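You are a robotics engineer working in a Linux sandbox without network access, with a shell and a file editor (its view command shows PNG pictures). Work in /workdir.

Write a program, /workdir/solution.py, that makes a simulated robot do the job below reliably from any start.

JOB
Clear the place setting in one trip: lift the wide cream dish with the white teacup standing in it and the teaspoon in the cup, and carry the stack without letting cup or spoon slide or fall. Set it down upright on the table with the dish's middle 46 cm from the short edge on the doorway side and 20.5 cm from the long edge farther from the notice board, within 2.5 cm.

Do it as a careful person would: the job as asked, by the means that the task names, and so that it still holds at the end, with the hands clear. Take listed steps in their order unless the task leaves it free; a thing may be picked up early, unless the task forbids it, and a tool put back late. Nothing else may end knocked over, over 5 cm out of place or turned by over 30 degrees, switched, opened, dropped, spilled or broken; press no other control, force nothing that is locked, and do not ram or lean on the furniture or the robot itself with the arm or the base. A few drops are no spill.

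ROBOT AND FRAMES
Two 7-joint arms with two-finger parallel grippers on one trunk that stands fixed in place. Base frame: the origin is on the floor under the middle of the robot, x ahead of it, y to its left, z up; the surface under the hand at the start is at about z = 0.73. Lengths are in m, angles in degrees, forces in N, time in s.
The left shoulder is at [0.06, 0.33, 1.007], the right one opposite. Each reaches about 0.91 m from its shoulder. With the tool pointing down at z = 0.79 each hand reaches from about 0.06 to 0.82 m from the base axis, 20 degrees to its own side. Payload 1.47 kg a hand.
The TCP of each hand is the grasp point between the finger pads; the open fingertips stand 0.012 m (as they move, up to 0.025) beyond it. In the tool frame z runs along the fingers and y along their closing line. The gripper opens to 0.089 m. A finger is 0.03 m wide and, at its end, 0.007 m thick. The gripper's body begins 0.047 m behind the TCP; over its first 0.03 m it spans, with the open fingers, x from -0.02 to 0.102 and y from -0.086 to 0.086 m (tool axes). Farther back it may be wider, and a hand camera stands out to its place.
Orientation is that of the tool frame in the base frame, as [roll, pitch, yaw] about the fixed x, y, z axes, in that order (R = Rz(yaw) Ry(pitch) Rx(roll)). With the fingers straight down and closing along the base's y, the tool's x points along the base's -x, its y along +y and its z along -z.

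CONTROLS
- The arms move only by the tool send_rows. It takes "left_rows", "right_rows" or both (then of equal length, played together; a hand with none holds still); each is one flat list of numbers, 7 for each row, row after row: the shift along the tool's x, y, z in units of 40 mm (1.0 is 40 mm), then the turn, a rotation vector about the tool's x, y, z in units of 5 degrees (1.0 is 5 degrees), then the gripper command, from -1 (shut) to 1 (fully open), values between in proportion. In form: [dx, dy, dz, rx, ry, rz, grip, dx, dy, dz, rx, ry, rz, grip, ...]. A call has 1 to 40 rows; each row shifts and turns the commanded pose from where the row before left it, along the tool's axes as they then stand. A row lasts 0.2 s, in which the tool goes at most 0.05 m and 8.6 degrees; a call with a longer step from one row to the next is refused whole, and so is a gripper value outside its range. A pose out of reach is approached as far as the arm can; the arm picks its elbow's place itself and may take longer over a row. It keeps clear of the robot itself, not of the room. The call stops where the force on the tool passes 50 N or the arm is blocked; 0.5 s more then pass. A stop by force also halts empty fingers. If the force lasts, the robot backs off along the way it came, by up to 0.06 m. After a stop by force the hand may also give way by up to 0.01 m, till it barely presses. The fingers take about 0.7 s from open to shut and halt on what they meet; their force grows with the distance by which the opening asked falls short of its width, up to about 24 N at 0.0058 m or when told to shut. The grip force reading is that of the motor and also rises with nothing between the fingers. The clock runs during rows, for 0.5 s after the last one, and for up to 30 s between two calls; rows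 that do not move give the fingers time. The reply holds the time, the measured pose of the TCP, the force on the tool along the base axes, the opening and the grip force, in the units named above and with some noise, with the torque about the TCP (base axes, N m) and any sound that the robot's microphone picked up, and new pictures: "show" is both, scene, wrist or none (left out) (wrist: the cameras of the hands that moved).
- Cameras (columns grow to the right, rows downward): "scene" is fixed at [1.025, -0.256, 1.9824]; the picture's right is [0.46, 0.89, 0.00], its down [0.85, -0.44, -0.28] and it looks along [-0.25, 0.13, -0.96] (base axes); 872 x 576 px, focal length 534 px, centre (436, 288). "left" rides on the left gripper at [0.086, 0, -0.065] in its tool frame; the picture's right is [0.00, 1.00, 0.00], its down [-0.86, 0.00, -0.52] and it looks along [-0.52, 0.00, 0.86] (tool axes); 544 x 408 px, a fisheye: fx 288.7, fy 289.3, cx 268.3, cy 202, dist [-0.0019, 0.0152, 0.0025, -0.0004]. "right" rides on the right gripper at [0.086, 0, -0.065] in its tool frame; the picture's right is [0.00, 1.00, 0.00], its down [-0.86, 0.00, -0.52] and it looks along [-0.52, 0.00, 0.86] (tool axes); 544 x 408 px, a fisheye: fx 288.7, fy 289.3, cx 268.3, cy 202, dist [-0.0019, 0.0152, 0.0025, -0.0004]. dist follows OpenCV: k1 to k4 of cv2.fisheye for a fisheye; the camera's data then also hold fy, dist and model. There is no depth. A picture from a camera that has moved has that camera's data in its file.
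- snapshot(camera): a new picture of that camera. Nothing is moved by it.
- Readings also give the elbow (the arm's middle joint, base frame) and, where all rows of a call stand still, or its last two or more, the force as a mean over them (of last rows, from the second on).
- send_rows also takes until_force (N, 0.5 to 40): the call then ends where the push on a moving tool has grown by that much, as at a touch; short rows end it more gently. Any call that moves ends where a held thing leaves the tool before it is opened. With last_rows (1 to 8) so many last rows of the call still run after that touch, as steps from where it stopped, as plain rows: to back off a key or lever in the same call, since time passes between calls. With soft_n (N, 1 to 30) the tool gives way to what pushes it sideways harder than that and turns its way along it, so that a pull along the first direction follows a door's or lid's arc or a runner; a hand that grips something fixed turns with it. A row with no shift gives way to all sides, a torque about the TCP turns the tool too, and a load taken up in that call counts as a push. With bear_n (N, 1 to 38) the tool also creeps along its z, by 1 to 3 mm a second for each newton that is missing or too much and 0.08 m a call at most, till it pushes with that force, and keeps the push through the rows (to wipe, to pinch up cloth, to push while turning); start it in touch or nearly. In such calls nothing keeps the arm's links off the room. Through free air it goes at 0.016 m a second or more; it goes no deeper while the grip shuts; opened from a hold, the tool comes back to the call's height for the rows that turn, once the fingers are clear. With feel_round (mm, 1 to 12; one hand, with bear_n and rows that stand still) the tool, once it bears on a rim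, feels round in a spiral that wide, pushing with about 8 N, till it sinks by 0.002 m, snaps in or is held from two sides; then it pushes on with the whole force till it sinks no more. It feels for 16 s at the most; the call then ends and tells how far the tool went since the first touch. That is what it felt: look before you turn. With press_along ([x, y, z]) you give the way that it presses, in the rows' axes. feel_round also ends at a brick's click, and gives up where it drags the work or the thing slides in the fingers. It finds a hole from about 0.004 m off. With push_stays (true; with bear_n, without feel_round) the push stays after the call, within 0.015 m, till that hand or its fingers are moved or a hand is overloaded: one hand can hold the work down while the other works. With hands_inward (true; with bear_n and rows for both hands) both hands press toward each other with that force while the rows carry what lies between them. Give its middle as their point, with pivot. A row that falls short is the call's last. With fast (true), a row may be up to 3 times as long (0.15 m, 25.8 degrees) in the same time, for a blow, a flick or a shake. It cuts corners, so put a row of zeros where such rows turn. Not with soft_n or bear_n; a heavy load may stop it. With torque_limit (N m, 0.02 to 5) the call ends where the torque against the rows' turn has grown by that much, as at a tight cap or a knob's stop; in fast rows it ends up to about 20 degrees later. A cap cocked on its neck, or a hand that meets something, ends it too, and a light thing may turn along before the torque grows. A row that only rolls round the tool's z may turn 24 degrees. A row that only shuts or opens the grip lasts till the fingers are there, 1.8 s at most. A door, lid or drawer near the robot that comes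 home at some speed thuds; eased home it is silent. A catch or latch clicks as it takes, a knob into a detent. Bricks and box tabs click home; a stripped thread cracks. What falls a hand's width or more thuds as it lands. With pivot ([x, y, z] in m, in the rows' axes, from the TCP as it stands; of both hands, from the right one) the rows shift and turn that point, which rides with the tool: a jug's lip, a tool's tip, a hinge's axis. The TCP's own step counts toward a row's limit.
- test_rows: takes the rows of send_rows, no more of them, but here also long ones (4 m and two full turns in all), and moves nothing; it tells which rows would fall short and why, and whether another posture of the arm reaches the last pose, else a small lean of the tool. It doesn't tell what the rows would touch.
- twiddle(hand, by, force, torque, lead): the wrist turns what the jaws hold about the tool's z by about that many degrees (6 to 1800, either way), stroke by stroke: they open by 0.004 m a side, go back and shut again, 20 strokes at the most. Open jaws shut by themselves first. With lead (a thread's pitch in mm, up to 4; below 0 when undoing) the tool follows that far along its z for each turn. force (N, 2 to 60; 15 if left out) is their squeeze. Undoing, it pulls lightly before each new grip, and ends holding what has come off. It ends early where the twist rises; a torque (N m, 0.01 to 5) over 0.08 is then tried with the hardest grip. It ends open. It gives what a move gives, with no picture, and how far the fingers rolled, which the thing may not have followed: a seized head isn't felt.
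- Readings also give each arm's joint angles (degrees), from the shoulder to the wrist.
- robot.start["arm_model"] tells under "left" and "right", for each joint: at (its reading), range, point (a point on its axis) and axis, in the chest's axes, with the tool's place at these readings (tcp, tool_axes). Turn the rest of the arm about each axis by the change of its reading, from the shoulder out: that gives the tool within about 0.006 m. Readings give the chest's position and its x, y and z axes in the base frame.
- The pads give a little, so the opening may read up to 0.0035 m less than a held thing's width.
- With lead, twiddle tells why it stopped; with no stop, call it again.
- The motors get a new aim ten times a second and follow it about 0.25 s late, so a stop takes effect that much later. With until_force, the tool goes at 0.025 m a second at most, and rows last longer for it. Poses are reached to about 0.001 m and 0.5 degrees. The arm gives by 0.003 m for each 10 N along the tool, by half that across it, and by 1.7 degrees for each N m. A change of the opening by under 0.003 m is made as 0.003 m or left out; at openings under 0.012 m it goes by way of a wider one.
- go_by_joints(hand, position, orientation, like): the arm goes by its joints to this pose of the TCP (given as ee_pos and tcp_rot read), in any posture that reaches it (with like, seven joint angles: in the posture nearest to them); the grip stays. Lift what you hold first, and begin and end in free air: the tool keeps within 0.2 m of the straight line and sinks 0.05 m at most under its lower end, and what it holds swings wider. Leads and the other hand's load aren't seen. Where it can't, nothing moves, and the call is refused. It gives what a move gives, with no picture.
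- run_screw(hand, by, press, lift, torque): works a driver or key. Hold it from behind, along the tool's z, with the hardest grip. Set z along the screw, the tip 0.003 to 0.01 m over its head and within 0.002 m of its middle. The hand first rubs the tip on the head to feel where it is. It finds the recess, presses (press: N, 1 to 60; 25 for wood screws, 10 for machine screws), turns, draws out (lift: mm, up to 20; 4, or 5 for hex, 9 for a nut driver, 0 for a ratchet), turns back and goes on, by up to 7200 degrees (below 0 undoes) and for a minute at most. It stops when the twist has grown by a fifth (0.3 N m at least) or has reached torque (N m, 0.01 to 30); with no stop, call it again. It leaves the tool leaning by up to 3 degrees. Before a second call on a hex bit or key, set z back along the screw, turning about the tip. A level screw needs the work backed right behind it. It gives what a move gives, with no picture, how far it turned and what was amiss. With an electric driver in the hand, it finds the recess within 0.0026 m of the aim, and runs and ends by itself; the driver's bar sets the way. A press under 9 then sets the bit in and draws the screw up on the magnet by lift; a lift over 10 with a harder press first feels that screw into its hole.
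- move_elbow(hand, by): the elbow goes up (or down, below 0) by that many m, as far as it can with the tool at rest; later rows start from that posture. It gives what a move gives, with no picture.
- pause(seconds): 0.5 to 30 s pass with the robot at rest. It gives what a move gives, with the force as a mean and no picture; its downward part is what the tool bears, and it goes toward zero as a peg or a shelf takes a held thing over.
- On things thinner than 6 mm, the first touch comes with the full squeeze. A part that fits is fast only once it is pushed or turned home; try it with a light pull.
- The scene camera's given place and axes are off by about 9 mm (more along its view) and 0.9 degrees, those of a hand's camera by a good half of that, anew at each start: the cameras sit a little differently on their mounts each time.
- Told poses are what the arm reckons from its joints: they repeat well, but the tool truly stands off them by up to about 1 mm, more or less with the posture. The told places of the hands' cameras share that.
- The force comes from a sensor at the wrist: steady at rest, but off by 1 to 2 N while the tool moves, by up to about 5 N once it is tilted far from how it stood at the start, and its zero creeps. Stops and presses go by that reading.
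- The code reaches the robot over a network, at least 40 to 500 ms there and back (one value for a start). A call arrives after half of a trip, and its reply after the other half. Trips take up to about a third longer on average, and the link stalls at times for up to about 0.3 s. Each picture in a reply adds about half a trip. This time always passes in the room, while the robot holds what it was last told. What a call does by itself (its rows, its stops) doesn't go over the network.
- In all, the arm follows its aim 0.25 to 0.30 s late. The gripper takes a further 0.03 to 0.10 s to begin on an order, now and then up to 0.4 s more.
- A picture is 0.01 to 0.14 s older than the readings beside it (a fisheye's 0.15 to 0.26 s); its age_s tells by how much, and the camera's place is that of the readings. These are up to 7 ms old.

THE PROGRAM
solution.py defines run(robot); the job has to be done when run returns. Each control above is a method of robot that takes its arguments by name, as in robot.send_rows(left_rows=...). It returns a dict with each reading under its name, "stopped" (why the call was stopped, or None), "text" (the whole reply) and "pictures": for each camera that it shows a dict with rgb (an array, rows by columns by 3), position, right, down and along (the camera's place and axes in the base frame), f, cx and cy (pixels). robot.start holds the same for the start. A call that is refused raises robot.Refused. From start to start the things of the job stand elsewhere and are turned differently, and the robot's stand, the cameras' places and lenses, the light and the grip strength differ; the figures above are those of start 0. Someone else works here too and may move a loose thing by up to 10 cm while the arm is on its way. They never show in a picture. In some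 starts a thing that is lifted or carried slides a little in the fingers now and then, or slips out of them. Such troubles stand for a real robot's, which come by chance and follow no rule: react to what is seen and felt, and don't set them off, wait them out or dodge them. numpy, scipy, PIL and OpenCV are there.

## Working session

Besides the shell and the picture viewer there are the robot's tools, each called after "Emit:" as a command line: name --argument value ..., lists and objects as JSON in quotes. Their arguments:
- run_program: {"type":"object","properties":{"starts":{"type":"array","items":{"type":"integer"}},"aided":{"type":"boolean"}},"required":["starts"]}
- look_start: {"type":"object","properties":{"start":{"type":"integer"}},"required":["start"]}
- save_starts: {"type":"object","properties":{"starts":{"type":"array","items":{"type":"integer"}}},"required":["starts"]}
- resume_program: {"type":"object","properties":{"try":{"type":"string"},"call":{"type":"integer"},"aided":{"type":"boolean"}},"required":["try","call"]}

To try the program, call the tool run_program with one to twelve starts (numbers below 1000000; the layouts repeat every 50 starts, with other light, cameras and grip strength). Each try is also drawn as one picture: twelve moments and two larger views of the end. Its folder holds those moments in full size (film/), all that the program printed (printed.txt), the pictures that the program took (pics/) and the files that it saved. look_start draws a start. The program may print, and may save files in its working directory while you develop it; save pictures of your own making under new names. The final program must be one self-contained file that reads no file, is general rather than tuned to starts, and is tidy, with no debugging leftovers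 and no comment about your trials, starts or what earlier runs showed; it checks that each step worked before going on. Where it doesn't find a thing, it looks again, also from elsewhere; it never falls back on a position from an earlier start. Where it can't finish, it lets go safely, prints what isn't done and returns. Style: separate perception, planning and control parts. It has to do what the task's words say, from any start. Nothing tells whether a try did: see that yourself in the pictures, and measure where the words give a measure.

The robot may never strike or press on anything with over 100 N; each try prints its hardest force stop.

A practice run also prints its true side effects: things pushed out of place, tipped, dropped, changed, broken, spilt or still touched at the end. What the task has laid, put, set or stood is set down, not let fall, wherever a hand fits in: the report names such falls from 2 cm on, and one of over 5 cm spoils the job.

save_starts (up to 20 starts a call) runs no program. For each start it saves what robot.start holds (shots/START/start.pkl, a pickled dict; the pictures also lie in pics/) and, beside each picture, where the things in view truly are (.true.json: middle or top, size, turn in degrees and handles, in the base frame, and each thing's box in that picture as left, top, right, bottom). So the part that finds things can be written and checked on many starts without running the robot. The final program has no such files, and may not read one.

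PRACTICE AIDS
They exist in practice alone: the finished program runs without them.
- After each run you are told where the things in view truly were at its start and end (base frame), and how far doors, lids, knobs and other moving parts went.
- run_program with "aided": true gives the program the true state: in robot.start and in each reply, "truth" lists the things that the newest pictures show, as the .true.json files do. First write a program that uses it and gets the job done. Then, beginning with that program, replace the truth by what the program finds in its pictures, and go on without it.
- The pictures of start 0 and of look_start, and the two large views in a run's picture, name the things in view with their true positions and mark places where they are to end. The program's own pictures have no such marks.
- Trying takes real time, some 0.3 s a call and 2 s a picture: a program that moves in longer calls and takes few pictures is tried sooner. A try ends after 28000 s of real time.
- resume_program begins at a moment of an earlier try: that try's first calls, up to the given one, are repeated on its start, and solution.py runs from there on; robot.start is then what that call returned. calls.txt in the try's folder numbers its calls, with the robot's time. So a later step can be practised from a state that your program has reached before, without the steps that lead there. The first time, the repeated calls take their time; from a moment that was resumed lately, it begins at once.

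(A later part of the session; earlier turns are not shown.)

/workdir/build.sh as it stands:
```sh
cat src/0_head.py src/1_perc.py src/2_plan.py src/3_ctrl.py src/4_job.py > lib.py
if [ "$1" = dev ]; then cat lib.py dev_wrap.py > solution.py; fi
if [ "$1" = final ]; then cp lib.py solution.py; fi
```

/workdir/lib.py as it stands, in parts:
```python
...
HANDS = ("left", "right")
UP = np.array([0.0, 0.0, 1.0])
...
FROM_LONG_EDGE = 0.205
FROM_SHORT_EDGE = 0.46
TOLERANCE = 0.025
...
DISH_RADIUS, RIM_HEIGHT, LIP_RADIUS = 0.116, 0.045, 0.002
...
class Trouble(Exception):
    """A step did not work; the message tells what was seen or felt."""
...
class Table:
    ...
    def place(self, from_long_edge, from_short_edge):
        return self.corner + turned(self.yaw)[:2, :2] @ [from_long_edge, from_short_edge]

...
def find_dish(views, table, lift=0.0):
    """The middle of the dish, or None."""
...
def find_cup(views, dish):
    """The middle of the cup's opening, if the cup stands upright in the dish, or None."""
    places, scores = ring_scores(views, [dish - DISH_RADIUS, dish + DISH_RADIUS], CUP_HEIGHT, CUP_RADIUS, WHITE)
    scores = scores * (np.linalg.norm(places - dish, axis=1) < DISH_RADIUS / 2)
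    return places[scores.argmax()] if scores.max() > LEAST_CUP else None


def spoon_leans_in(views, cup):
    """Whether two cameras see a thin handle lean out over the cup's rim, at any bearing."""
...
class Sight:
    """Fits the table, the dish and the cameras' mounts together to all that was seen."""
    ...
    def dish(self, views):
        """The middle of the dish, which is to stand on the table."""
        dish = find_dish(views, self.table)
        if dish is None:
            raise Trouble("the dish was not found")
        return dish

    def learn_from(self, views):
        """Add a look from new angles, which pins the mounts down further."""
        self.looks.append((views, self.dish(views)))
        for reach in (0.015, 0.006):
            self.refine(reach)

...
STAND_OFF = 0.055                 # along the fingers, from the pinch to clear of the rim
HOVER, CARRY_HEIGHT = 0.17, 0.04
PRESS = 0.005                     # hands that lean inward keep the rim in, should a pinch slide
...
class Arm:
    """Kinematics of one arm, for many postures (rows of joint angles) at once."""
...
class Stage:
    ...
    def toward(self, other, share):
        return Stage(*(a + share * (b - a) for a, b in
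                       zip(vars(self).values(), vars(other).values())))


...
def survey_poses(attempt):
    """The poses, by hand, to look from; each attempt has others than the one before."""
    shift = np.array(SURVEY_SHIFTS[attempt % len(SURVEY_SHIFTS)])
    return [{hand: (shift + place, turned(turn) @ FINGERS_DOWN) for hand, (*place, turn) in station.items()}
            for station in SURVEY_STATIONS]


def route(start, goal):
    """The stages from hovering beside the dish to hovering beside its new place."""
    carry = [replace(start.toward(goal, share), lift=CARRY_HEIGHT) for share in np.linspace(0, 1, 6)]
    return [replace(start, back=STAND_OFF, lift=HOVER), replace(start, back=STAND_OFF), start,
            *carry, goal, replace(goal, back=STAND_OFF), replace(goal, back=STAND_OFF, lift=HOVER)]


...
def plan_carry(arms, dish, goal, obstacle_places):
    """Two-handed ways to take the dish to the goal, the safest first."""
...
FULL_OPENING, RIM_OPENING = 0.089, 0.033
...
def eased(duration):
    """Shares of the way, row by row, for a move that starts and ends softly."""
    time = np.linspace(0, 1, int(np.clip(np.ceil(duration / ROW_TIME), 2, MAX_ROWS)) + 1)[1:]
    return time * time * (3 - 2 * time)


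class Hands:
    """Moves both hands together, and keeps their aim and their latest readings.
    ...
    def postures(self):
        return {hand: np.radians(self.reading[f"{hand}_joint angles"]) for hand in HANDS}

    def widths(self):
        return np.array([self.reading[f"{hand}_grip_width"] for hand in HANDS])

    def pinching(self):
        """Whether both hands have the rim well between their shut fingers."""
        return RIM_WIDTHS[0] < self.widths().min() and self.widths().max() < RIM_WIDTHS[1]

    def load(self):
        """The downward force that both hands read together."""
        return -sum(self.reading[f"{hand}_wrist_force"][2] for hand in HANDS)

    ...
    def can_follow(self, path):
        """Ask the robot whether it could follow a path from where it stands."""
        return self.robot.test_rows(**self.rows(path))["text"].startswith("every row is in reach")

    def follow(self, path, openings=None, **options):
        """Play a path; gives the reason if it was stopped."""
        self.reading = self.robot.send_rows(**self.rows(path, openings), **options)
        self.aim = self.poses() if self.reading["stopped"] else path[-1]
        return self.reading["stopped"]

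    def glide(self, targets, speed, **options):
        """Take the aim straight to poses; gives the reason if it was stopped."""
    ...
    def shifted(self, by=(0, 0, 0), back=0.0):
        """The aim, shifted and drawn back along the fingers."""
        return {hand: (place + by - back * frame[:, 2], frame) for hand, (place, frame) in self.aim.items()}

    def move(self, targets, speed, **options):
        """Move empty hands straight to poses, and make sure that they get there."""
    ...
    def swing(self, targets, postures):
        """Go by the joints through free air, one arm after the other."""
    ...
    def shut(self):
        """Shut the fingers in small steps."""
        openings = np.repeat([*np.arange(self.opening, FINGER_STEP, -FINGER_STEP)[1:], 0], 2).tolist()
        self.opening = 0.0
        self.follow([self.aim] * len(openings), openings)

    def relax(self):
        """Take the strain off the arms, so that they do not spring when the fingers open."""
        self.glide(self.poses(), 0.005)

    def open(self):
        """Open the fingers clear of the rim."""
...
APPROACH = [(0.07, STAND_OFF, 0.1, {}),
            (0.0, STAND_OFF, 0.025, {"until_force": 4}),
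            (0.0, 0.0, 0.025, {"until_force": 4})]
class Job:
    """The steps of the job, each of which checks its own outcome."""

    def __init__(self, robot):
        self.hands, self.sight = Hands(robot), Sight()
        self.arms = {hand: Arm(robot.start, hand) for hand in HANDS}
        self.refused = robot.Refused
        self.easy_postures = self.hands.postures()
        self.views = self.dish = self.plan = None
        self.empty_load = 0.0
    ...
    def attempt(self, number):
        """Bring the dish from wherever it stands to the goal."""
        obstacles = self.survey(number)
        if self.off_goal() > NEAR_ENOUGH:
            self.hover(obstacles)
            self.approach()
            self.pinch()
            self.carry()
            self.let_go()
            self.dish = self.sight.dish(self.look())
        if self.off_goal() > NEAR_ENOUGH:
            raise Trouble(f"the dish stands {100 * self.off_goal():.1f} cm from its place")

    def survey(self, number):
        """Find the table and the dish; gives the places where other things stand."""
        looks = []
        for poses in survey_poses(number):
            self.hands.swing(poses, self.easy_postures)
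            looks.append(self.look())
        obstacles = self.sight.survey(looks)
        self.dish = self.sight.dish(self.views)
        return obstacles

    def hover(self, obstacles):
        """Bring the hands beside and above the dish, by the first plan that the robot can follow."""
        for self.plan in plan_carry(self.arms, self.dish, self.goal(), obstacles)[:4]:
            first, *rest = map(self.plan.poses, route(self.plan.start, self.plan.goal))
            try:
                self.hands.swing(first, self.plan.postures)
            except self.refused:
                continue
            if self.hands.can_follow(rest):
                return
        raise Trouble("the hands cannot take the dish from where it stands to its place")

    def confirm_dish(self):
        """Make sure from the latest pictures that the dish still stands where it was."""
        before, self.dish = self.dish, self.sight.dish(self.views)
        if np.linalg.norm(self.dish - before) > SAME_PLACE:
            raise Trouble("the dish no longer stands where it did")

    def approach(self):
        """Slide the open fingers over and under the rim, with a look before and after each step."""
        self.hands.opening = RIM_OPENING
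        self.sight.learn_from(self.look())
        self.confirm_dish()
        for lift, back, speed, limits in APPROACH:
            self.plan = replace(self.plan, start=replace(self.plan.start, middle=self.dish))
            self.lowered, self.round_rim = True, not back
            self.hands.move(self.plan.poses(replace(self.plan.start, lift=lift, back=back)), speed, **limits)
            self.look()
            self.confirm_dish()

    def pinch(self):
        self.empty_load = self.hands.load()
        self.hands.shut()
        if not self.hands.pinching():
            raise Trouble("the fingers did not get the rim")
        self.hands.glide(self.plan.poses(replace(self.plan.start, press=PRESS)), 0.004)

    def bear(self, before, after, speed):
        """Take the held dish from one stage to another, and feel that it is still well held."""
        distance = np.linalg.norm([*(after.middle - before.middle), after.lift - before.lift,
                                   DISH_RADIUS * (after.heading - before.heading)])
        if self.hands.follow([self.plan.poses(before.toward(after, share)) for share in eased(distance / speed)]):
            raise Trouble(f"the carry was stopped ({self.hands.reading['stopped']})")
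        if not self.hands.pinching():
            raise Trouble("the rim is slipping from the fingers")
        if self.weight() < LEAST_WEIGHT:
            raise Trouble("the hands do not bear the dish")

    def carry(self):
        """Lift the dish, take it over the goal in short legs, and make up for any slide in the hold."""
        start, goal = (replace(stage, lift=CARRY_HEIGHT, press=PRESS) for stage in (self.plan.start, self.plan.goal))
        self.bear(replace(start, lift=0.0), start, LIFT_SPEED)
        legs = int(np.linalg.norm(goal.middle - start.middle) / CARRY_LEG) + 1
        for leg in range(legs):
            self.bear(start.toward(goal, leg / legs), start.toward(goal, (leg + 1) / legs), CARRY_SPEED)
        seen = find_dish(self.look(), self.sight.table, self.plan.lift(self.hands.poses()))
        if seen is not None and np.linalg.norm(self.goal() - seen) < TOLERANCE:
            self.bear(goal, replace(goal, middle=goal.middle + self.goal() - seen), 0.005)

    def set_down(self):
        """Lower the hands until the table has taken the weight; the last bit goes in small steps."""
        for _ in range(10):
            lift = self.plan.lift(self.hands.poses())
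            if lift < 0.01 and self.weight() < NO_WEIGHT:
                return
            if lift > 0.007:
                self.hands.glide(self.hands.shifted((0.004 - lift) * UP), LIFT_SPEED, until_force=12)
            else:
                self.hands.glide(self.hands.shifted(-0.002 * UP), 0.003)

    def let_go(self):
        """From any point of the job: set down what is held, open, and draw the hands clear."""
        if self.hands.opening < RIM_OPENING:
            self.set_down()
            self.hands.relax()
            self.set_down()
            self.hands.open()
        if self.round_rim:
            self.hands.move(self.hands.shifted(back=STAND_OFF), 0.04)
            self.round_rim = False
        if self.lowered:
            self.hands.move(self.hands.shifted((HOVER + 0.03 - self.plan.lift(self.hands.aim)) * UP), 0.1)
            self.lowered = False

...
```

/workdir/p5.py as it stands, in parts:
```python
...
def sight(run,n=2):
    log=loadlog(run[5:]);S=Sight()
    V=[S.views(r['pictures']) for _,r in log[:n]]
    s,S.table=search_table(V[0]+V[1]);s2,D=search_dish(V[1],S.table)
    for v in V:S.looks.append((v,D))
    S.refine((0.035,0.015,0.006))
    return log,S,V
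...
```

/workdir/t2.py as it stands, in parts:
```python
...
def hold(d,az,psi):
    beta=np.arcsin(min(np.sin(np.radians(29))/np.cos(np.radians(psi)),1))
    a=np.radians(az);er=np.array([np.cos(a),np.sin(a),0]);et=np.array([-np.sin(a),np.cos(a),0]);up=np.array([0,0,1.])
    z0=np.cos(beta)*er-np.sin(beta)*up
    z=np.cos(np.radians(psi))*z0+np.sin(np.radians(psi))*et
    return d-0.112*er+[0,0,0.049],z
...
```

```bash
cd /workdir && cat > src/4_job.py <<'E'


# ======================================================================================
# The job
# ======================================================================================

ATTEMPTS, PLANS_TRIED = 5, 4
SAME_PLACE = 0.01                 # a dish seen farther than this from before has been moved
NEAR_ENOUGH = TOLERANCE - 0.007   # leaves room for the error of seeing
LEAST_WEIGHT, NO_WEIGHT = 3.0, 1.0
CARRY_SPEED, LIFT_SPEED, CARRY_LEG = 0.04, 0.015, 0.13

# The way from hovering to the rim: height, distance drawn off, speed, and the force that stops it.
APPROACH = [(0.07, STAND_OFF, 0.1, {}),
            (0.0, STAND_OFF, 0.025, {"until_force": 4}),
            (0.0, 0.0, 0.025, {"until_force": 4})]


class Job:
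    """The steps of the job, each of which checks its own outcome."""

    def __init__(self, robot):
        self.hands, self.sight = Hands(robot), Sight()
        self.arms = {hand: Arm(robot.start, hand) for hand in HANDS}
        self.easy_postures = self.hands.postures()
        self.dish = self.plan = None
        self.empty_load = 0.0
        self.lowered = self.round_rim = False

    def goal(self):
        return self.sight.table.place(FROM_LONG_EDGE, FROM_SHORT_EDGE)

    def off_goal(self):
        return np.linalg.norm(self.dish - self.goal())

    def weight(self):
        return self.hands.load() - self.empty_load

    def look(self):
        return self.sight.views(self.hands.look())

    def attempt(self, number):
        """Bring the stack from wherever it stands to the goal, and see that it is there."""
        self.hover(self.survey(number))
        if self.off_goal() > NEAR_ENOUGH:
            self.approach()
            self.pinch()
            self.carry()
            self.let_go()
        self.inspect()

    def survey(self, number):
        """Find the table and the dish; gives the places where other things stand."""
        looks = []
        for poses in survey_poses(number):
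            self.hands.swing(poses, self.easy_postures)
            looks.append(self.look())
        obstacles = self.sight.survey(looks)
        self.dish = self.sight.dish(looks[-1])
        return obstacles

    def hover(self, obstacles):
        """Bring the hands beside and above the dish, by the first plan that the robot can follow."""
        for plan in plan_carry(self.arms, self.dish, self.goal(), obstacles)[:PLANS_TRIED]:
            first, *rest = map(plan.poses, route(plan.start, plan.goal))
            try:
                self.hands.swing(first, plan.postures)
            except self.hands.robot.Refused:
                continue
            if self.hands.can_follow(rest):
                self.plan = plan
                return
        raise Trouble("the hands cannot take the dish from where it stands to its place")

    def confirm_dish(self, views):
        """Make sure that the dish still stands where it was, and aim the plan at it anew."""
        before, self.dish = self.dish, self.sight.dish(views)
        if np.linalg.norm(self.dish - before) > SAME_PLACE:
            raise Trouble("the dish no longer stands where it did")
        self.plan = replace(self.plan, start=replace(self.plan.start, middle=self.dish))

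    def approach(self):
        """Slide the open fingers over and under the rim, with a look before and after each step."""
        self.hands.opening = RIM_OPENING
        views = self.look()
        self.sight.learn_from(views)
        self.confirm_dish(views)
        for lift, back, speed, limits in APPROACH:
            self.lowered, self.round_rim = True, back == 0
            self.hands.move(self.plan.poses(replace(self.plan.start, lift=lift, back=back)), speed, **limits)
            self.confirm_dish(self.look())

    def pinch(self):
        """Shut both hands on the rim and lean them inward."""
        self.empty_load = self.hands.load()
        self.hands.shut()
        self.hands.glide(self.plan.poses(replace(self.plan.start, press=PRESS)), 0.004)
        if not self.hands.pinching():
            raise Trouble("the fingers did not get the rim")

    def bear(self, before, after, speed):
        """Take the held dish from one stage to another, and feel that it is still well held."""
        distance = np.linalg.norm([*(after.middle - before.middle), after.lift - before.lift,
                                   DISH_RADIUS * (after.heading - before.heading)])
        if self.hands.follow([self.plan.poses(before.toward(after, share)) for share in eased(distance / speed)]):
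            raise Trouble(f"the carry was stopped ({self.hands.reading['stopped']})")
        if not self.hands.pinching():
            raise Trouble("the rim is slipping from the fingers")
        if self.weight() < LEAST_WEIGHT:
            raise Trouble("the hands do not bear the dish")

    def carry(self):
        """Lift the dish, take it over the goal in short legs, and make up for any slide in the hold."""
        start = replace(self.plan.start, lift=CARRY_HEIGHT, press=PRESS)
        goal = replace(start, middle=self.goal(), heading=self.plan.goal.heading)
        self.bear(replace(start, lift=0.0), start, LIFT_SPEED)
        legs = int(np.linalg.norm(goal.middle - start.middle) / CARRY_LEG) + 1
        for leg in range(legs):
            self.bear(start.toward(goal, leg / legs), start.toward(goal, (leg + 1) / legs), CARRY_SPEED)
        seen = find_dish(self.look(), self.sight.table, self.plan.lift(self.hands.poses()))
        if seen is not None and np.linalg.norm(goal.middle - seen) < TOLERANCE:
            self.bear(goal, replace(goal, middle=2 * goal.middle - seen), 0.005)

    def set_down(self):
        """Lower the hands until the table has taken the weight; the last bit goes in small steps."""
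        touched = False
        for _ in range(10):
            lift = self.plan.lift(self.hands.poses())
            if (touched or lift < 0.01) and self.weight() < NO_WEIGHT:
                return
            if lift > 0.007:
                touched = self.hands.glide(self.hands.shifted((0.004 - lift) * UP), LIFT_SPEED, until_force=12)
            else:
                self.hands.glide(self.hands.shifted(-0.002 * UP), 0.003)

    def let_go(self):
        """From any point of the job: set down what is held, open, and draw the hands clear."""
        if self.hands.opening < RIM_OPENING:
            self.set_down()
            self.hands.relax()
            self.set_down()
            self.hands.open()
        if self.round_rim:
            self.hands.move(self.hands.shifted(back=STAND_OFF), 0.04)
            self.round_rim = False
        if self.lowered:
            self.hands.move(self.hands.shifted((HOVER + 0.03 - self.plan.lift(self.hands.aim)) * UP), 0.1)
            self.lowered = False

    def inspect(self):
        """See that the dish stands in its place, with the cup in it and the spoon in the cup."""
        views = self.look()
        self.dish = self.sight.dish(views)
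        if self.off_goal() > NEAR_ENOUGH:
            raise Trouble(f"the dish stands {100 * self.off_goal():.1f} cm from its place")
        cup = find_cup(views, self.dish)
        if cup is None or np.linalg.norm(cup - self.dish) > TOLERANCE:
            raise Trouble("the dish is in its place, but the cup is not seen standing in its middle")
        if not spoon_leans_in(views, cup):
            raise Trouble("dish and cup are in their place, but the spoon is not seen in the cup")


def run(robot):
    job, faults = Job(robot), []
    while len(faults) < ATTEMPTS:
        try:
            job.attempt(len(faults))
            print(f"Done: the dish stands {100 * job.off_goal():.1f} cm from its place, with cup and spoon in it.")
            return
        except (Trouble, robot.Refused) as trouble:
            faults.append(str(trouble))
            print(f"Attempt {len(faults)}: {trouble}.")
        try:
            job.let_go()
        except (Trouble, robot.Refused) as trouble:
            faults.append(f"the hands could not be drawn clear of the dish ({trouble})")
            break
    print(f"Not done: the stack is not known to stand complete in its place; {faults[-1]}.")
E
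sh build.sh dev; awk 'length>110' lib.py | wc -l; awk 'length>110 {print FILENAME": "FNR": "length}' src/*.py; python3 -m pyflakes lib.py 2>&1 | head; python3 -m pycodestyle --max-line-length=120 lib.py 2>&1 | head
```

```text
11
src/1_perc.py: 167: 111
src/1_perc.py: 253: 112
src/1_perc.py: 279: 112
src/1_perc.py: 363: 115
src/2_plan.py: 212: 113
src/2_plan.py: 218: 114
src/3_ctrl.py: 76: 111
src/3_ctrl.py: 82: 112
src/4_job.py: 105: 114
src/4_job.py: 132: 111
src/4_job.py: 168: 115
python3.13: No module named pyflakes
python3.13: No module named pycodestyle
```

```bash
cd /workdir && python3 - <<'E'
p='src/4_job.py'; s=open(p).read()
s=s.replace('''        self.hands.glide(self.plan.poses(replace(self.plan.start, press=PRESS)), 0.004)
        if not self.hands.pinching():
            raise Trouble("the fingers did not get the rim")
''','''        if not self.hands.pinching():
            raise Trouble("the fingers did not get the rim")
        self.hands.glide(self.plan.poses(replace(self.plan.start, press=PRESS)), 0.004)
''')
open(p,'w').write(s)
E
sh build.sh
cat > dev_inject3.py <<'E'

_bear = Job.bear
_n = [0]
def bear3(self, before, after, speed):
    _n[0] += 1
    if _n[0] == 3:
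        h = 'left' if int(self.hands.robot.start['left_ee_pos'][0] * 1e4) % 2 else 'right'
        t = dict(self.hands.aim); t[h] = (t[h][0] - 0.03 * t[h][1][:, 2] * [1, 1, 0], t[h][1])
        s = self.hands.glide(t, 0.03)
        print('pulled', h, s, self.hands.widths())
        if s or not self.hands.pinching(): raise Trouble('lost')
    _bear(self, before, after, speed)
Job.bear = bear3
E
cat lib.py dev_wrap.py dev_inject3.py > solution.py
```

```text
(no output)
```

Emit:
run_program --starts '[2,10,18]' --aided true

```text
start 2: the program ran to its end; ended at 98 s after 37 calls; force stops 0; side effects: none; picture: runs/022_start2/film.png
truly, at the start (base frame, m): pasta bowl middle [0.494, 0.13, 0.752], turned -90.0 degrees; canteen table top top [0.655, -0.05, 0.73], turned -90.0 degrees; teaspoon middle [0.456, 0.13, 0.795], turned 0.0 degrees; teacup middle [0.494, 0.118, 0.767], turned -90.0 degrees; mug middle [0.5, -0.47, 0.777], turned 82.0 degrees
truly, at the end (base frame, m): pasta bowl middle [0.486, -0.188, 0.752], turned -98.0 degrees; canteen table top top [0.655, -0.05, 0.73], turned -90.0 degrees; teaspoon middle [0.449, -0.183, 0.794], turned -8.0 degrees; mug middle [0.5, -0.47, 0.777], turned 82.0 degrees; teacup middle [0.484, -0.2, 0.767], turned -98.0 degrees; tea towel middle [0.78, -0.249, 0.731], its own corners [[0.601, -0.436, 0.731], [0.901, -0.471, 0.731], [0.951, -0.071, 0.731], [0.652, -0.037, 0.731]], 100% lying open
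pulled left None [0.01   0.0096]
Done: the dish stands 0.0 cm from its place, with cup and spoon in it.

start 10: the program ran to its end; ended at 83 s after 37 calls; force stops 0; side effects: none; picture: runs/022_start10/film.png
truly, at the start (base frame, m): pasta bowl middle [0.55, 0.217, 0.752], turned -90.0 degrees; canteen table top top [0.655, 0.0, 0.73], turned -90.0 degrees; teaspoon middle [0.513, 0.217, 0.795], turned 0.0 degrees; teacup middle [0.55, 0.205, 0.767], turned -90.0 degrees; mug middle [0.5, -0.42, 0.777], turned 82.0 degrees; tea towel middle [0.78, -0.199, 0.731], its own corners [[0.601, -0.386, 0.731], [0.901, -0.421, 0.731], [0.951, -0.021, 0.731], [0.652, 0.013, 0.731]], 100% lying open
truly, at the end (base frame, m): pasta bowl middle [0.484, -0.138, 0.752], turned -98.0 degrees; canteen table top top [0.655, 0.0, 0.73], turned -90.0 degrees; teaspoon middle [0.447, -0.133, 0.794], turned -8.0 degrees; teacup middle [0.482, -0.15, 0.767], turned -98.0 degrees; mug middle [0.5, -0.42, 0.777], turned 82.0 degrees; tea towel middle [0.78, -0.199, 0.731], its own corners [[0.601, -0.386, 0.731], [0.901, -0.421, 0.731], [0.951, -0.021, 0.731], [0.652, 0.013, 0.731]], 100% lying open
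pulled left None [0.0099 0.0097]
Done: the dish stands 0.2 cm from its place, with cup and spoon in it.

start 18: the program ran to its end; ended at 89 s after 38 calls; force stops 0; side effects: none; picture: runs/022_start18/film.png
truly, at the start (base frame, m): pasta bowl middle [0.505, 0.13, 0.752], turned -90.0 degrees; canteen table top top [0.705, -0.05, 0.73], turned -90.0 degrees; teaspoon middle [0.467, 0.13, 0.795], turned 0.0 degrees; teacup middle [0.505, 0.118, 0.767], turned -90.0 degrees; mug middle [0.55, -0.47, 0.777], turned 82.0 degrees
truly, at the end (base frame, m): pasta bowl middle [0.535, -0.189, 0.752], turned -98.0 degrees; canteen table top top [0.705, -0.05, 0.73], turned -90.0 degrees; teaspoon middle [0.499, -0.184, 0.794], turned -8.0 degrees; teacup middle [0.534, -0.201, 0.767], turned -98.0 degrees; mug middle [0.55, -0.47, 0.777], turned 82.0 degrees; tea towel middle [0.83, -0.249, 0.731], its own corners [[0.651, -0.436, 0.731], [0.951, -0.471, 0.731], [1.001, -0.071, 0.731], [0.702, -0.037, 0.731]], 100% lying open
pulled left None [0.0096 0.0104]
Done: the dish stands 0.1 cm from its place, with cup and spoon in it.
```

```bash
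cd /workdir && cat > dev_inject3.py <<'E'

_bear = Job.bear
_n = [0]
def bear3(self, before, after, speed):
    _n[0] += 1
    if _n[0] == 3:
        H = self.hands
        h = 'left' if int(H.robot.start['right_ee_pos'][0] * 1e4) % 2 else 'right'
        H.reading = H.robot.send_rows(**{h + '_rows': [0, 0, 0, 0, 0, 0, -0.5] * 3 + [0, 0, -0.4, 0, 0, 0, -0.5] * 2 + [0, 0, 0, 0, 0, 0, -1] * 3 + [0, 0, 0.4, 0, 0, 0, -1] * 2})
        H.aim = H.poses()
        print('lost', h, H.reading['stopped'], H.widths(), self.weight())
    _bear(self, before, after, speed)
Job.bear = bear3
E
cat lib.py dev_wrap.py dev_inject3.py > solution.py
```

```text
(no output)
```

Emit:
run_program --starts '[2,10,18]' --aided true

```text
start 2: the program ran to its end; ended at 191 s after 66 calls; force stops 0; side effects: none; picture: runs/023_start2/film.png
truly, at the start (base frame, m): pasta bowl middle [0.494, 0.13, 0.752], turned -90.0 degrees; canteen table top top [0.655, -0.05, 0.73], turned -90.0 degrees; teaspoon middle [0.456, 0.13, 0.795], turned 0.0 degrees; teacup middle [0.494, 0.118, 0.767], turned -90.0 degrees; mug middle [0.5, -0.47, 0.777], turned 82.0 degrees
truly, at the end (base frame, m): pasta bowl middle [0.487, -0.189, 0.752], turned -90.0 degrees; canteen table top top [0.655, -0.05, 0.73], turned -90.0 degrees; teaspoon middle [0.456, -0.187, 0.791], turned 0.0 degrees; teacup middle [0.487, -0.2, 0.767], turned -90.0 degrees; mug middle [0.5, -0.47, 0.777], turned 82.0 degrees; tea towel middle [0.78, -0.249, 0.731], its own corners [[0.601, -0.436, 0.731], [0.901, -0.471, 0.731], [0.951, -0.071, 0.731], [0.652, -0.037, 0.731]], 100% lying open
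lost left None [0.     0.0096] 1.7000000000000002
Attempt 1: the carry was stopped (stopped in row 14 (left hand): the arm was blocked; the commanded pose is now the measured one).
Done: the dish stands 0.2 cm from its place, with cup and spoon in it.

start 10: the program ran to its end; ended at 163 s after 67 calls; force stops 0; side effects: teaspoon was pushed out of place; picture: runs/023_start10/film.png
truly, at the start (base frame, m): pasta bowl middle [0.55, 0.217, 0.752], turned -90.0 degrees; canteen table top top [0.655, 0.0, 0.73], turned -90.0 degrees; teaspoon middle [0.513, 0.217, 0.795], turned 0.0 degrees; teacup middle [0.55, 0.205, 0.767], turned -90.0 degrees; mug middle [0.5, -0.42, 0.777], turned 82.0 degrees; tea towel middle [0.78, -0.199, 0.731], its own corners [[0.601, -0.386, 0.731], [0.901, -0.421, 0.731], [0.951, -0.021, 0.731], [0.652, 0.013, 0.731]], 100% lying open
truly, at the end (base frame, m): pasta bowl middle [0.484, -0.139, 0.752], turned -80.0 degrees; canteen table top top [0.655, 0.0, 0.73], turned -90.0 degrees; teaspoon middle [0.46, -0.182, 0.793], turned 37.0 degrees; teacup middle [0.483, -0.165, 0.767], turned -77.0 degrees; mug middle [0.5, -0.42, 0.777], turned 82.0 degrees; tea towel middle [0.78, -0.199, 0.731], its own corners [[0.601, -0.386, 0.731], [0.901, -0.421, 0.731], [0.951, -0.021, 0.731], [0.652, 0.013, 0.731]], 100% lying open
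lost right None [0.0032 0.    ] -1.6
Attempt 1: the rim is slipping from the fingers.
Done: the dish stands 0.1 cm from its place, with cup and spoon in it.

start 18: the program ran to its end; ended at 303 s after 105 calls; force stops 0; side effects: teaspoon was pushed out of place; picture: runs/023_start18/film.png
truly, at the start (base frame, m): pasta bowl middle [0.505, 0.13, 0.752], turned -90.0 degrees; canteen table top top [0.705, -0.05, 0.73], turned -90.0 degrees; teaspoon middle [0.467, 0.13, 0.795], turned 0.0 degrees; teacup middle [0.505, 0.118, 0.767], turned -90.0 degrees; mug middle [0.55, -0.47, 0.777], turned 82.0 degrees
truly, at the end (base frame, m): pasta bowl middle [0.535, -0.19, 0.752], turned -103.0 degrees; canteen table top top [0.705, -0.05, 0.73], turned -90.0 degrees; teaspoon middle [0.536, -0.133, 0.794], turned -49.0 degrees; teacup middle [0.547, -0.179, 0.767], turned -101.0 degrees; mug middle [0.55, -0.47, 0.777], turned 82.0 degrees; tea towel middle [0.83, -0.249, 0.731], its own corners [[0.651, -0.436, 0.731], [0.951, -0.471, 0.731], [1.001, -0.071, 0.731], [0.702, -0.037, 0.731]], 100% lying open
lost left None [0.     0.0036] -1.3
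Attempt 1: the rim is slipping from the fingers.
Attempt 2: the dish is in its place, but the cup is not seen standing in its middle.
Attempt 3: the dish is in its place, but the cup is not seen standing in its middle.
Attempt 4: the dish is in its place, but the cup is not seen standing in its middle.
Attempt 5: the dish is in its place, but the cup is not seen standing in its middle.
Not done: the stack is not known to stand complete in its place; the dish is in its place, but the cup is not seen standing in its middle.
```

```bash
cd /workdir && for s in 2 10 18; do echo == $s; tail -n +20 runs/023_start$s/trace.txt | head -16 | cut -c1-330; done
```

```text
== 2
pinch/glide                    t59.5 | l [0.5201, 0.2401, 0.7798] F[1.3, 6.0, 0.1] w10.0 | r [0.4706, 0.0217, 0.7795] F[-3.8, -7.6, 8.7] w10.4 | ta  [0.494, 0.13, 0.753] 0| spo [0.457, 0.13, 0.794] 48 
carry/bear3/bear               t63.1 | l [0.52, 0.2401, 0.8174] F[1.9, 6.9, -3.7] w9.6 | r [0.4706, 0.0214, 0.8152] F[-1.8, -6.9, -0.3] w10.8 | ta  [0.494, 0.13, 0.789] 1| spo [0.457, 0.129, 0.831] 48 
carry/bear3/bear               t66.7 | l [0.5229, 0.1324, 0.8185] F[1.3, 6.0, -3.1] w9.6 | r [0.4628, -0.0832, 0.8159] F[-1.2, -5.7, -0.9] w10.8 | ta  [0.492, 0.024, 0.79] 1| spo [0.454, 0.025, 0.832] 48 
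carry/bear3                    t70.4 | l [0.5299, 0.1453, 0.8192] F[6.2, 18.6, 0.1] w0.0 | r [0.4629, -0.0906, 0.8157] F[-6.1, -18.5, 1.0] w9.6 | ta  [0.493, 0.016, 0.787] 1| spo [0.463, 0.021, 0.825] 43 
carry/bear3/bear               t74.5 | l [0.5332, 0.0366, 0.818] F[0.1, 0.4, -0.1] w0.4 | r [0.4536, -0.1934, 0.8183] F[-0.1, -0.3, 0.7] w9.2 | ta  [0.489, -0.089, 0.788] 2| spo [0.459, -0.082, 0.826] 44 stopped in row 14 (left hand): the arm was blocked; the commanded pose is now the measured one
let_go/set_down/glide          t77.6 | l [0.5336, 0.0362, 0.7842] F[0.1, 0.8, 0.1] w0.4 | r [0.4537, -0.1937, 0.7849] F[-0.2, -0.7, 2.7] w9.6 | ta  [0.489, -0.09, 0.754] 2| spo [0.46, -0.082, 0.792] 44 
let_go/relax/glide             t79.6 | l [0.5334, 0.0364, 0.7862] F[0.5, 0.9, -0.1] w0.4 | r [0.454, -0.1938, 0.7862] F[0.0, -0.9, 1.5] w10.0 | ta  [0.49, -0.089, 0.756] 2| spo [0.46, -0.082, 0.794] 44 
let_go/set_down/glide          t81.5 | l [0.5333, 0.0365, 0.7845] F[-1.3, 1.6, 2.8] w0.4 | r [0.4537, -0.1937, 0.7841] F[-0.6, -0.2, 5.1] w10.0 | ta  [0.49, -0.089, 0.754] 2| spo [0.46, -0.082, 0.792] 44 
let_go/open                    t83.7 | l [0.5335, 0.0367, 0.7825] F[-0.2, 0.0, 0.2] w32.8 | r [0.4537, -0.1938, 0.7826] F[0.2, -0.2, 2.7] w32.4 | ta  [0.489, -0.09, 0.752] 0| spo [0.459, -0.084, 0.791] 43 
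let_go/move/glide              t85.8 | l [0.5466, 0.0816, 0.8111] F[-0.1, -0.1, 0.0] w32.8 | r [0.4385, -0.239, 0.8114] F[0.3, -0.1, 2.9] w32.4 | ta  [0.489, -0.09, 0.752] 0| spo [0.459, -0.084, 0.791] 43 
let_go/move/glide              t88.4 | l [0.5459, 0.0819, 0.9806] F[-0.1, -0.1, 0.1] w32.8 | r [0.4389, -0.2364, 0.9805] F[0.4, 0.0, 2.9] w32.4 | ta  [0.489, -0.09, 0.752] 0| spo [0.459, -0.084, 0.791] 43 
survey/swing                   t92.0 | l [0.48, 0.1806, 1.1196] F[0.0, -0.3, 0.0] w32.8 | r [0.4389, -0.2363, 0.9802] F[0.3, -0.1, 2.8] w32.4 | ta  [0.489, -0.09, 0.752] 0| spo [0.459, -0.084, 0.791] 43 
survey/swing                   t98.7 | l [0.4799, 0.1805, 1.1193] F[-0.3, -0.1, 0.2] w32.8 | r [0.4797, -0.1402, 1.1194] F[0.0, 0.1, 0.4] w32.4 | ta  [0.489, -0.09, 0.752] 0| spo [0.459, -0.084, 0.791] 43 
survey/look/look               t99.8 | l [0.4799, 0.1806, 1.1194] F[-0.5, -0.3, 0.2] w32.8 | r [0.4798, -0.1404, 1.1194] F[-0.2, 0.1, 0.3] w32.4 | ta  [0.489, -0.09, 0.752] 0| spo [0.459, -0.084, 0.791] 43 
survey/swing                   t107.0 | l [0.63, 0.44, 1.1598] F[-0.5, 0.1, -0.1] w32.8 | r [0.48, -0.1403, 1.1194] F[0.2, 0.2, 0.4] w32.4 | ta  [0.489, -0.09, 0.752] 0| spo [0.459, -0.084, 0.791] 43 
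survey/swing                   t109.1 | l [0.63, 0.44, 1.16] F[-0.2, -0.1, 0.1] w32.8 | r [0.5596, -0.4804, 1.1604] F[0.1, 0.4, 0.3] w32.4 | ta  [0.489, -0.09, 0.752] 0 
== 10
pinch/glide                    t48.7 | l [0.5883, 0.3213, 0.7798] F[4.4, 5.7, 1.1] w10.3 | r [0.5103, 0.1116, 0.7799] F[-3.8, -9.6, 3.8] w9.9 | ta  [0.55, 0.217, 0.753] 0| spo [0.512, 0.217, 0.794] 48 
carry/bear3/bear               t52.0 | l [0.5877, 0.3215, 0.8168] F[2.4, 5.4, -2.9] w9.9 | r [0.5096, 0.1118, 0.8132] F[-2.5, -6.1, -4.7] w10.8 | ta  [0.549, 0.218, 0.788] 1| spo [0.512, 0.217, 0.829] 48 
carry/bear3/bear               t56.1 | l [0.5712, 0.2008, 0.8173] F[2.6, 5.7, -2.1] w9.9 | r [0.4834, -0.005, 0.8135] F[-3.0, -6.0, -5.6] w10.8 | ta  [0.528, 0.099, 0.788] 1| spo [0.49, 0.1, 0.83] 48 
carry/bear3                    t59.6 | l [0.5704, 0.1962, 0.82] F[0.8, 1.5, 2.0] w3.2 | r [0.4846, -0.0018, 0.818] F[-0.5, -0.3, -0.9] w0.0 | ta  [0.53, 0.102, 0.765] 16| spo [0.494, 0.053, 0.791] 35 
carry/bear3/bear               t63.4 | l [0.5531, 0.0753, 0.82] F[0.6, 3.7, 4.3] w3.2 | r [0.4584, -0.1169, 0.8198] F[-0.4, -0.6, -0.5] w0.0 | ta  [0.508, -0.017, 0.765] 16| spo [0.47, -0.064, 0.791] 35 
let_go/set_down/glide          t66.5 | l [0.5542, 0.0757, 0.7891] F[0.9, 2.0, 2.4] w7.6 | r [0.458, -0.1167, 0.7898] F[-0.5, 0.1, -0.5] w0.0 | ta  [0.505, -0.025, 0.755] 3| spo [0.47, -0.066, 0.794] 46 stopped in row 13 (right hand): the force on the tool changed by as much as was asked; the commanded pose now lies on the row's 
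let_go/relax/glide             t67.5 | l [0.5538, 0.0745, 0.7905] F[1.2, 2.3, 3.2] w7.6 | r [0.4589, -0.1172, 0.7897] F[-0.5, -0.1, -0.5] w0.0 | ta  [0.505, -0.026, 0.756] 4| spo [0.469, -0.067, 0.794] 46 
let_go/set_down/glide          t68.8 | l [0.5538, 0.0754, 0.7883] F[0.1, 0.5, 2.0] w7.6 | r [0.4586, -0.1168, 0.7898] F[-0.5, -0.2, -0.8] w0.0 | ta  [0.505, -0.026, 0.755] 3| spo [0.469, -0.067, 0.794] 46 stopped in row 3 (right hand): the force on the tool changed by as much as was asked; the commanded pose now lies on the row'
let_go/open                    t70.8 | l [0.5541, 0.0751, 0.7875] F[-0.2, -0.1, -0.1] w33.1 | r [0.4587, -0.1161, 0.7917] F[0.7, 2.1, 3.1] w33.6 | ta  [0.505, -0.026, 0.755] 4| spo [0.469, -0.067, 0.794] 46 
let_go/move/glide              t72.7 | l [0.5755, 0.1186, 0.8138] F[-0.1, -0.1, -0.1] w33.1 | r [0.4376, -0.1597, 0.8173] F[-0.3, -0.2, -0.8] w32.9 | ta  [0.505, -0.025, 0.752] 0| spo [0.471, -0.061, 0.793] 47 
let_go/move/glide              t75.1 | l [0.5741, 0.1163, 0.9778] F[-0.3, 0.0, 0.0] w33.1 | r [0.4385, -0.1604, 0.9813] F[-0.3, 0.0, -1.0] w32.9 | ta  [0.505, -0.025, 0.752] 0| spo [0.471, -0.061, 0.793] 47 
let_go/move/glide              t76.1 | l [0.5754, 0.1186, 0.9768] F[-0.1, -0.2, 0.0] w33.1 | r [0.4365, -0.1592, 0.9804] F[-0.1, -0.3, -0.5] w32.9 | ta  [0.505, -0.025, 0.752] 0| spo [0.471, -0.061, 0.793] 47 
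survey/swing                   t79.5 | l [0.4799, 0.1802, 1.1195] F[-0.1, -0.2, 0.2] w33.1 | r [0.4367, -0.1592, 0.9804] F[-0.3, -0.1, -0.6] w32.9 | ta  [0.505, -0.025, 0.752] 0| spo [0.471, -0.061, 0.793] 47 
survey/swing                   t83.8 | l [0.4799, 0.1799, 1.1194] F[-0.1, -0.1, 0.1] w33.1 | r [0.4801, -0.14, 1.1205] F[-0.4, -0.1, -0.2] w32.9 | ta  [0.505, -0.025, 0.752] 0| spo [0.471, -0.061, 0.793] 47 
survey/look/look               t84.8 | l [0.48, 0.1799, 1.1194] F[0.0, -0.1, 0.2] w33.1 | r [0.48, -0.14, 1.12] F[-0.2, 0.0, 0.0] w32.9 | ta  [0.505, -0.025, 0.752] 0| spo [0.471, -0.061, 0.793] 47 
survey/swing                   t91.6 | l [0.6294, 0.4403, 1.1606] F[-0.3, -0.2, 0.3] w33.1 | r [0.4801, -0.1401, 1.12] F[0.2, 0.0, 0.1] w32.9 | ta  [0.505, -0.025, 0.752] 0| spo [0.471, -0.061, 0.793] 47 
== 18
pinch/glide                    t53.9 | l [0.5447, 0.2359, 0.78] F[3.1, 4.9, 2.0] w10.0 | r [0.4667, 0.0272, 0.7799] F[-3.8, -6.6, 5.9] w11.2 | ta  [0.505, 0.13, 0.753] 0| spo [0.467, 0.13, 0.794] 48 
carry/bear3/bear               t57.3 | l [0.5444, 0.2355, 0.8175] F[2.4, 4.2, -3.7] w9.6 | r [0.4667, 0.0266, 0.8143] F[-1.7, -4.7, -4.3] w12.0 | ta  [0.505, 0.13, 0.788] 1| spo [0.467, 0.129, 0.83] 48 
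carry/bear3/bear               t60.8 | l [0.5588, 0.1267, 0.8174] F[1.5, 4.1, -2.3] w9.6 | r [0.4712, -0.0782, 0.815] F[-0.7, -4.5, -5.2] w12.0 | ta  [0.514, 0.023, 0.788] 1| spo [0.477, 0.024, 0.83] 48 
carry/bear3                    t64.2 | l [0.558, 0.123, 0.8196] F[0.1, 0.2, 0.1] w0.0 | r [0.4727, -0.0749, 0.8188] F[0.9, -0.6, 0.2] w3.6 | ta  [0.512, 0.019, 0.764] 15| spo [0.509, 0.087, 0.791] 42 
carry/bear3/bear               t67.7 | l [0.5726, 0.0122, 0.819] F[0.3, -0.3, 0.0] w0.0 | r [0.4772, -0.1785, 0.8203] F[0.8, 1.7, -1.6] w3.6 | ta  [0.52, -0.086, 0.765] 16| spo [0.519, -0.019, 0.791] 41 
let_go/set_down/glide          t71.1 | l [0.5735, 0.0114, 0.7901] F[0.3, -0.2, 0.3] w0.0 | r [0.4781, -0.1826, 0.789] F[0.4, -0.2, 0.4] w8.5 | ta  [0.525, -0.082, 0.755] 3| spo [0.521, -0.02, 0.794] 47 stopped in row 13 (left hand): the force on the tool changed by as much as was asked; the commanded pose now lies on the row's l
let_go/relax/glide             t72.2 | l [0.5726, 0.0122, 0.7901] F[0.5, 0.0, 0.2] w0.0 | r [0.4781, -0.1826, 0.7889] F[0.4, -0.8, 0.8] w8.5 | ta  [0.525, -0.082, 0.755] 3| spo [0.521, -0.02, 0.794] 47 
let_go/set_down/glide          t73.6 | l [0.5724, 0.0116, 0.791] F[0.2, 0.4, 0.4] w0.0 | r [0.4777, -0.1836, 0.786] F[-0.4, -2.1, 1.0] w8.5 | ta  [0.525, -0.082, 0.754] 2| spo [0.521, -0.022, 0.794] 48 stopped in row 3 (left hand): the force on the tool changed by as much as was asked; the commanded pose now lies on the row's li
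let_go/open                    t75.5 | l [0.5727, 0.0101, 0.7932] F[-0.5, -1.9, 3.6] w33.5 | r [0.4779, -0.1828, 0.786] F[0.5, -0.4, -1.1] w33.1 | ta  [0.525, -0.082, 0.755] 2| spo [0.52, -0.023, 0.794] 47 
let_go/move/glide              t77.6 | l [0.5938, 0.0555, 0.8185] F[0.3, 0.0, -0.1] w32.8 | r [0.4568, -0.2252, 0.8119] F[0.7, -0.2, -0.9] w33.1 | ta  [0.524, -0.082, 0.752] 0| spo [0.518, -0.026, 0.794] 49 
let_go/move/glide              t80.1 | l [0.5936, 0.0547, 0.9823] F[0.3, -0.1, 0.0] w32.8 | r [0.4591, -0.2213, 0.9777] F[0.2, -0.5, -1.3] w33.1 | ta  [0.524, -0.082, 0.752] 0| spo [0.518, -0.026, 0.794] 49 
let_go/move/glide              t81.1 | l [0.5936, 0.0545, 0.9821] F[0.5, -0.2, 0.0] w32.8 | r [0.4557, -0.2271, 0.9744] F[0.5, -0.7, -1.1] w33.1 | ta  [0.524, -0.082, 0.752] 0| spo [0.518, -0.026, 0.794] 49 
survey/swing                   t84.7 | l [0.4797, 0.1797, 1.1201] F[0.3, -0.4, 0.1] w32.8 | r [0.4556, -0.2269, 0.9747] F[0.5, -0.7, -1.1] w33.1 | ta  [0.524, -0.082, 0.752] 0| spo [0.518, -0.026, 0.794] 49 
survey/swing                   t91.2 | l [0.4802, 0.1799, 1.1199] F[0.1, -0.1, 0.1] w32.8 | r [0.4803, -0.1396, 1.1198] F[-0.2, 0.0, -0.4] w33.1 | ta  [0.524, -0.082, 0.752] 0| spo [0.518, -0.026, 0.794] 49 
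survey/look/look               t92.3 | l [0.4801, 0.1798, 1.1199] F[-0.1, -0.4, 0.3] w32.8 | r [0.4804, -0.1399, 1.1199] F[-0.2, -0.3, -0.2] w33.1 | ta  [0.524, -0.082, 0.752] 0| spo [0.518, -0.026, 0.794] 49 
survey/swing                   t99.3 | l [0.6302, 0.4397, 1.1599] F[0.3, -0.5, 0.1] w32.8 | r [0.4802, -0.1401, 1.1201] F[0.2, -0.3, -0.2] w33.1 | ta  [0.524, -0.082, 0.752] 0| spo [0.518, -0.026, 0.794] 49 
```

View /workdir/runs/023_start18/film.png

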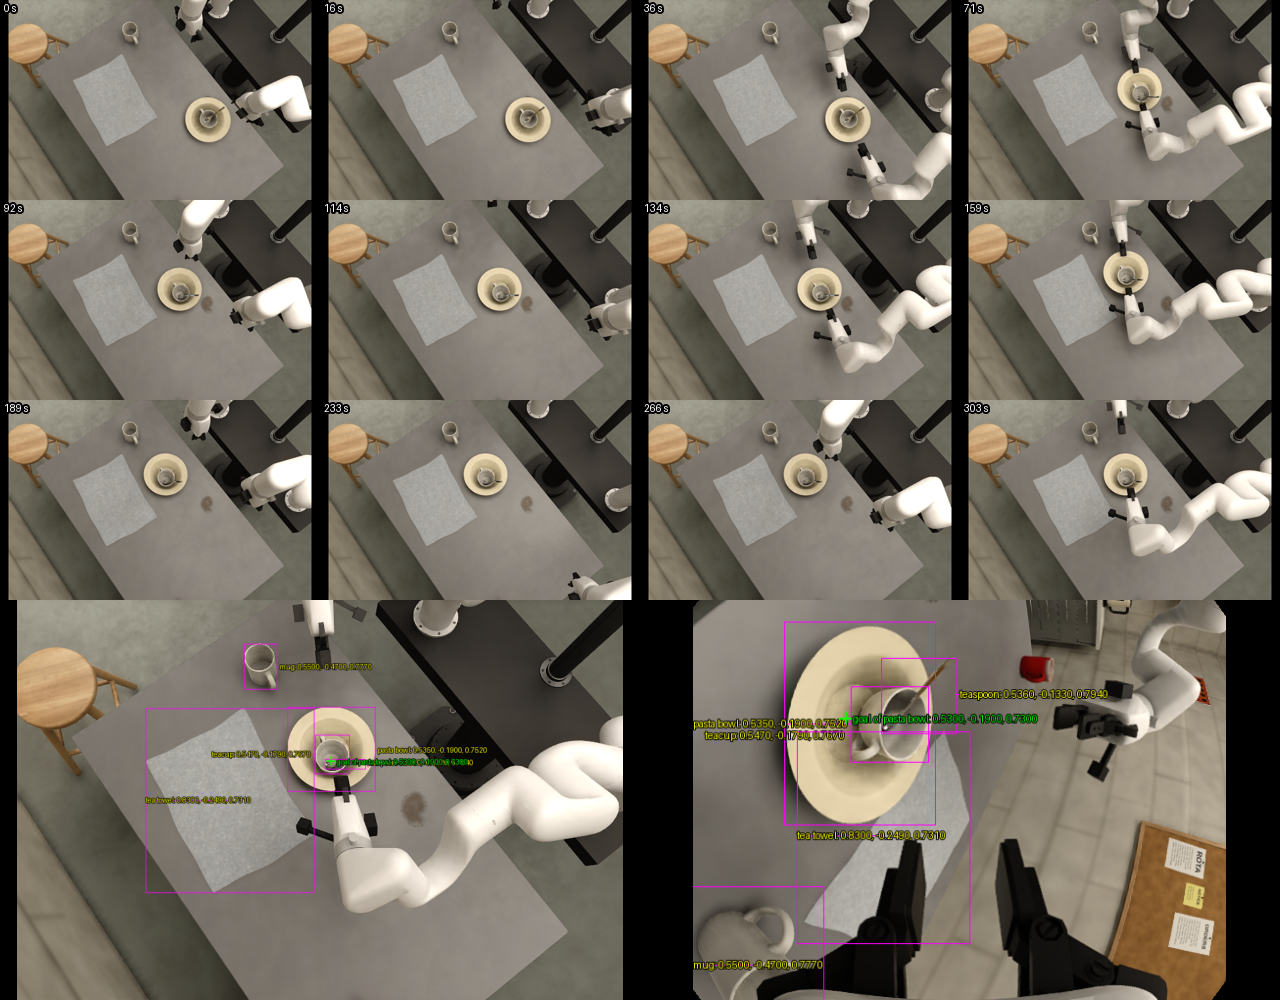

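```bash
cd /workdir && python3 - <<'E'
p='src/4_job.py'; s=open(p).read()
s=s.replace('''        self.lowered = self.round_rim = False

    def goal''','''        self.lowered = self.round_rim = self.placed = False

    def goal''')
s=s[:s.index('    def inspect(self):')]+'''    def inspect(self):
        """See that the dish stands in its place, with the cup in it and the spoon in the cup."""
        views = self.look()
        self.dish = self.sight.dish(views)
        self.placed = self.off_goal() <= NEAR_ENOUGH
        if not self.placed:
            raise Trouble(f"the dish stands {100 * self.off_goal():.1f} cm from its place")
        cup = find_cup(views, self.dish)
        if cup is None or np.linalg.norm(cup - self.dish) > CUP_PLAY:
            raise Trouble("the cup is not seen standing in the middle of the dish")
        if not spoon_leans_in(views, cup):
            raise Trouble("the spoon is not seen in the cup")


def run(robot):
    job = Job(robot)
    for number in range(ATTEMPTS):
        try:
            job.attempt(number)
            print(f"Done: the dish stands {100 * job.off_goal():.1f} cm from its place, with cup and spoon.")
            return
        except (Trouble, robot.Refused) as trouble:
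            print(f"Attempt {number + 1}: {trouble}.")
        try:
            job.let_go()
        except (Trouble, robot.Refused) as trouble:
            print(f"Not done: the hands are not clear of the dish: {trouble}.")
            break
    print("Not done: the dish is in its place, but cup and spoon are not seen as they should be." if job.placed
          else "Not done: the dish is not seen in its place.")
'''
s=s.replace('''LEAST_WEIGHT, NO_WEIGHT = 3.0, 1.0
''','''CUP_PLAY = 0.015                  # a cup seen farther than this from the dish's middle has slid
LEAST_WEIGHT, NO_WEIGHT = 3.0, 1.0
''')
open(p,'w').write(s)
E
sh build.sh dev
```

```text
(no output)
```

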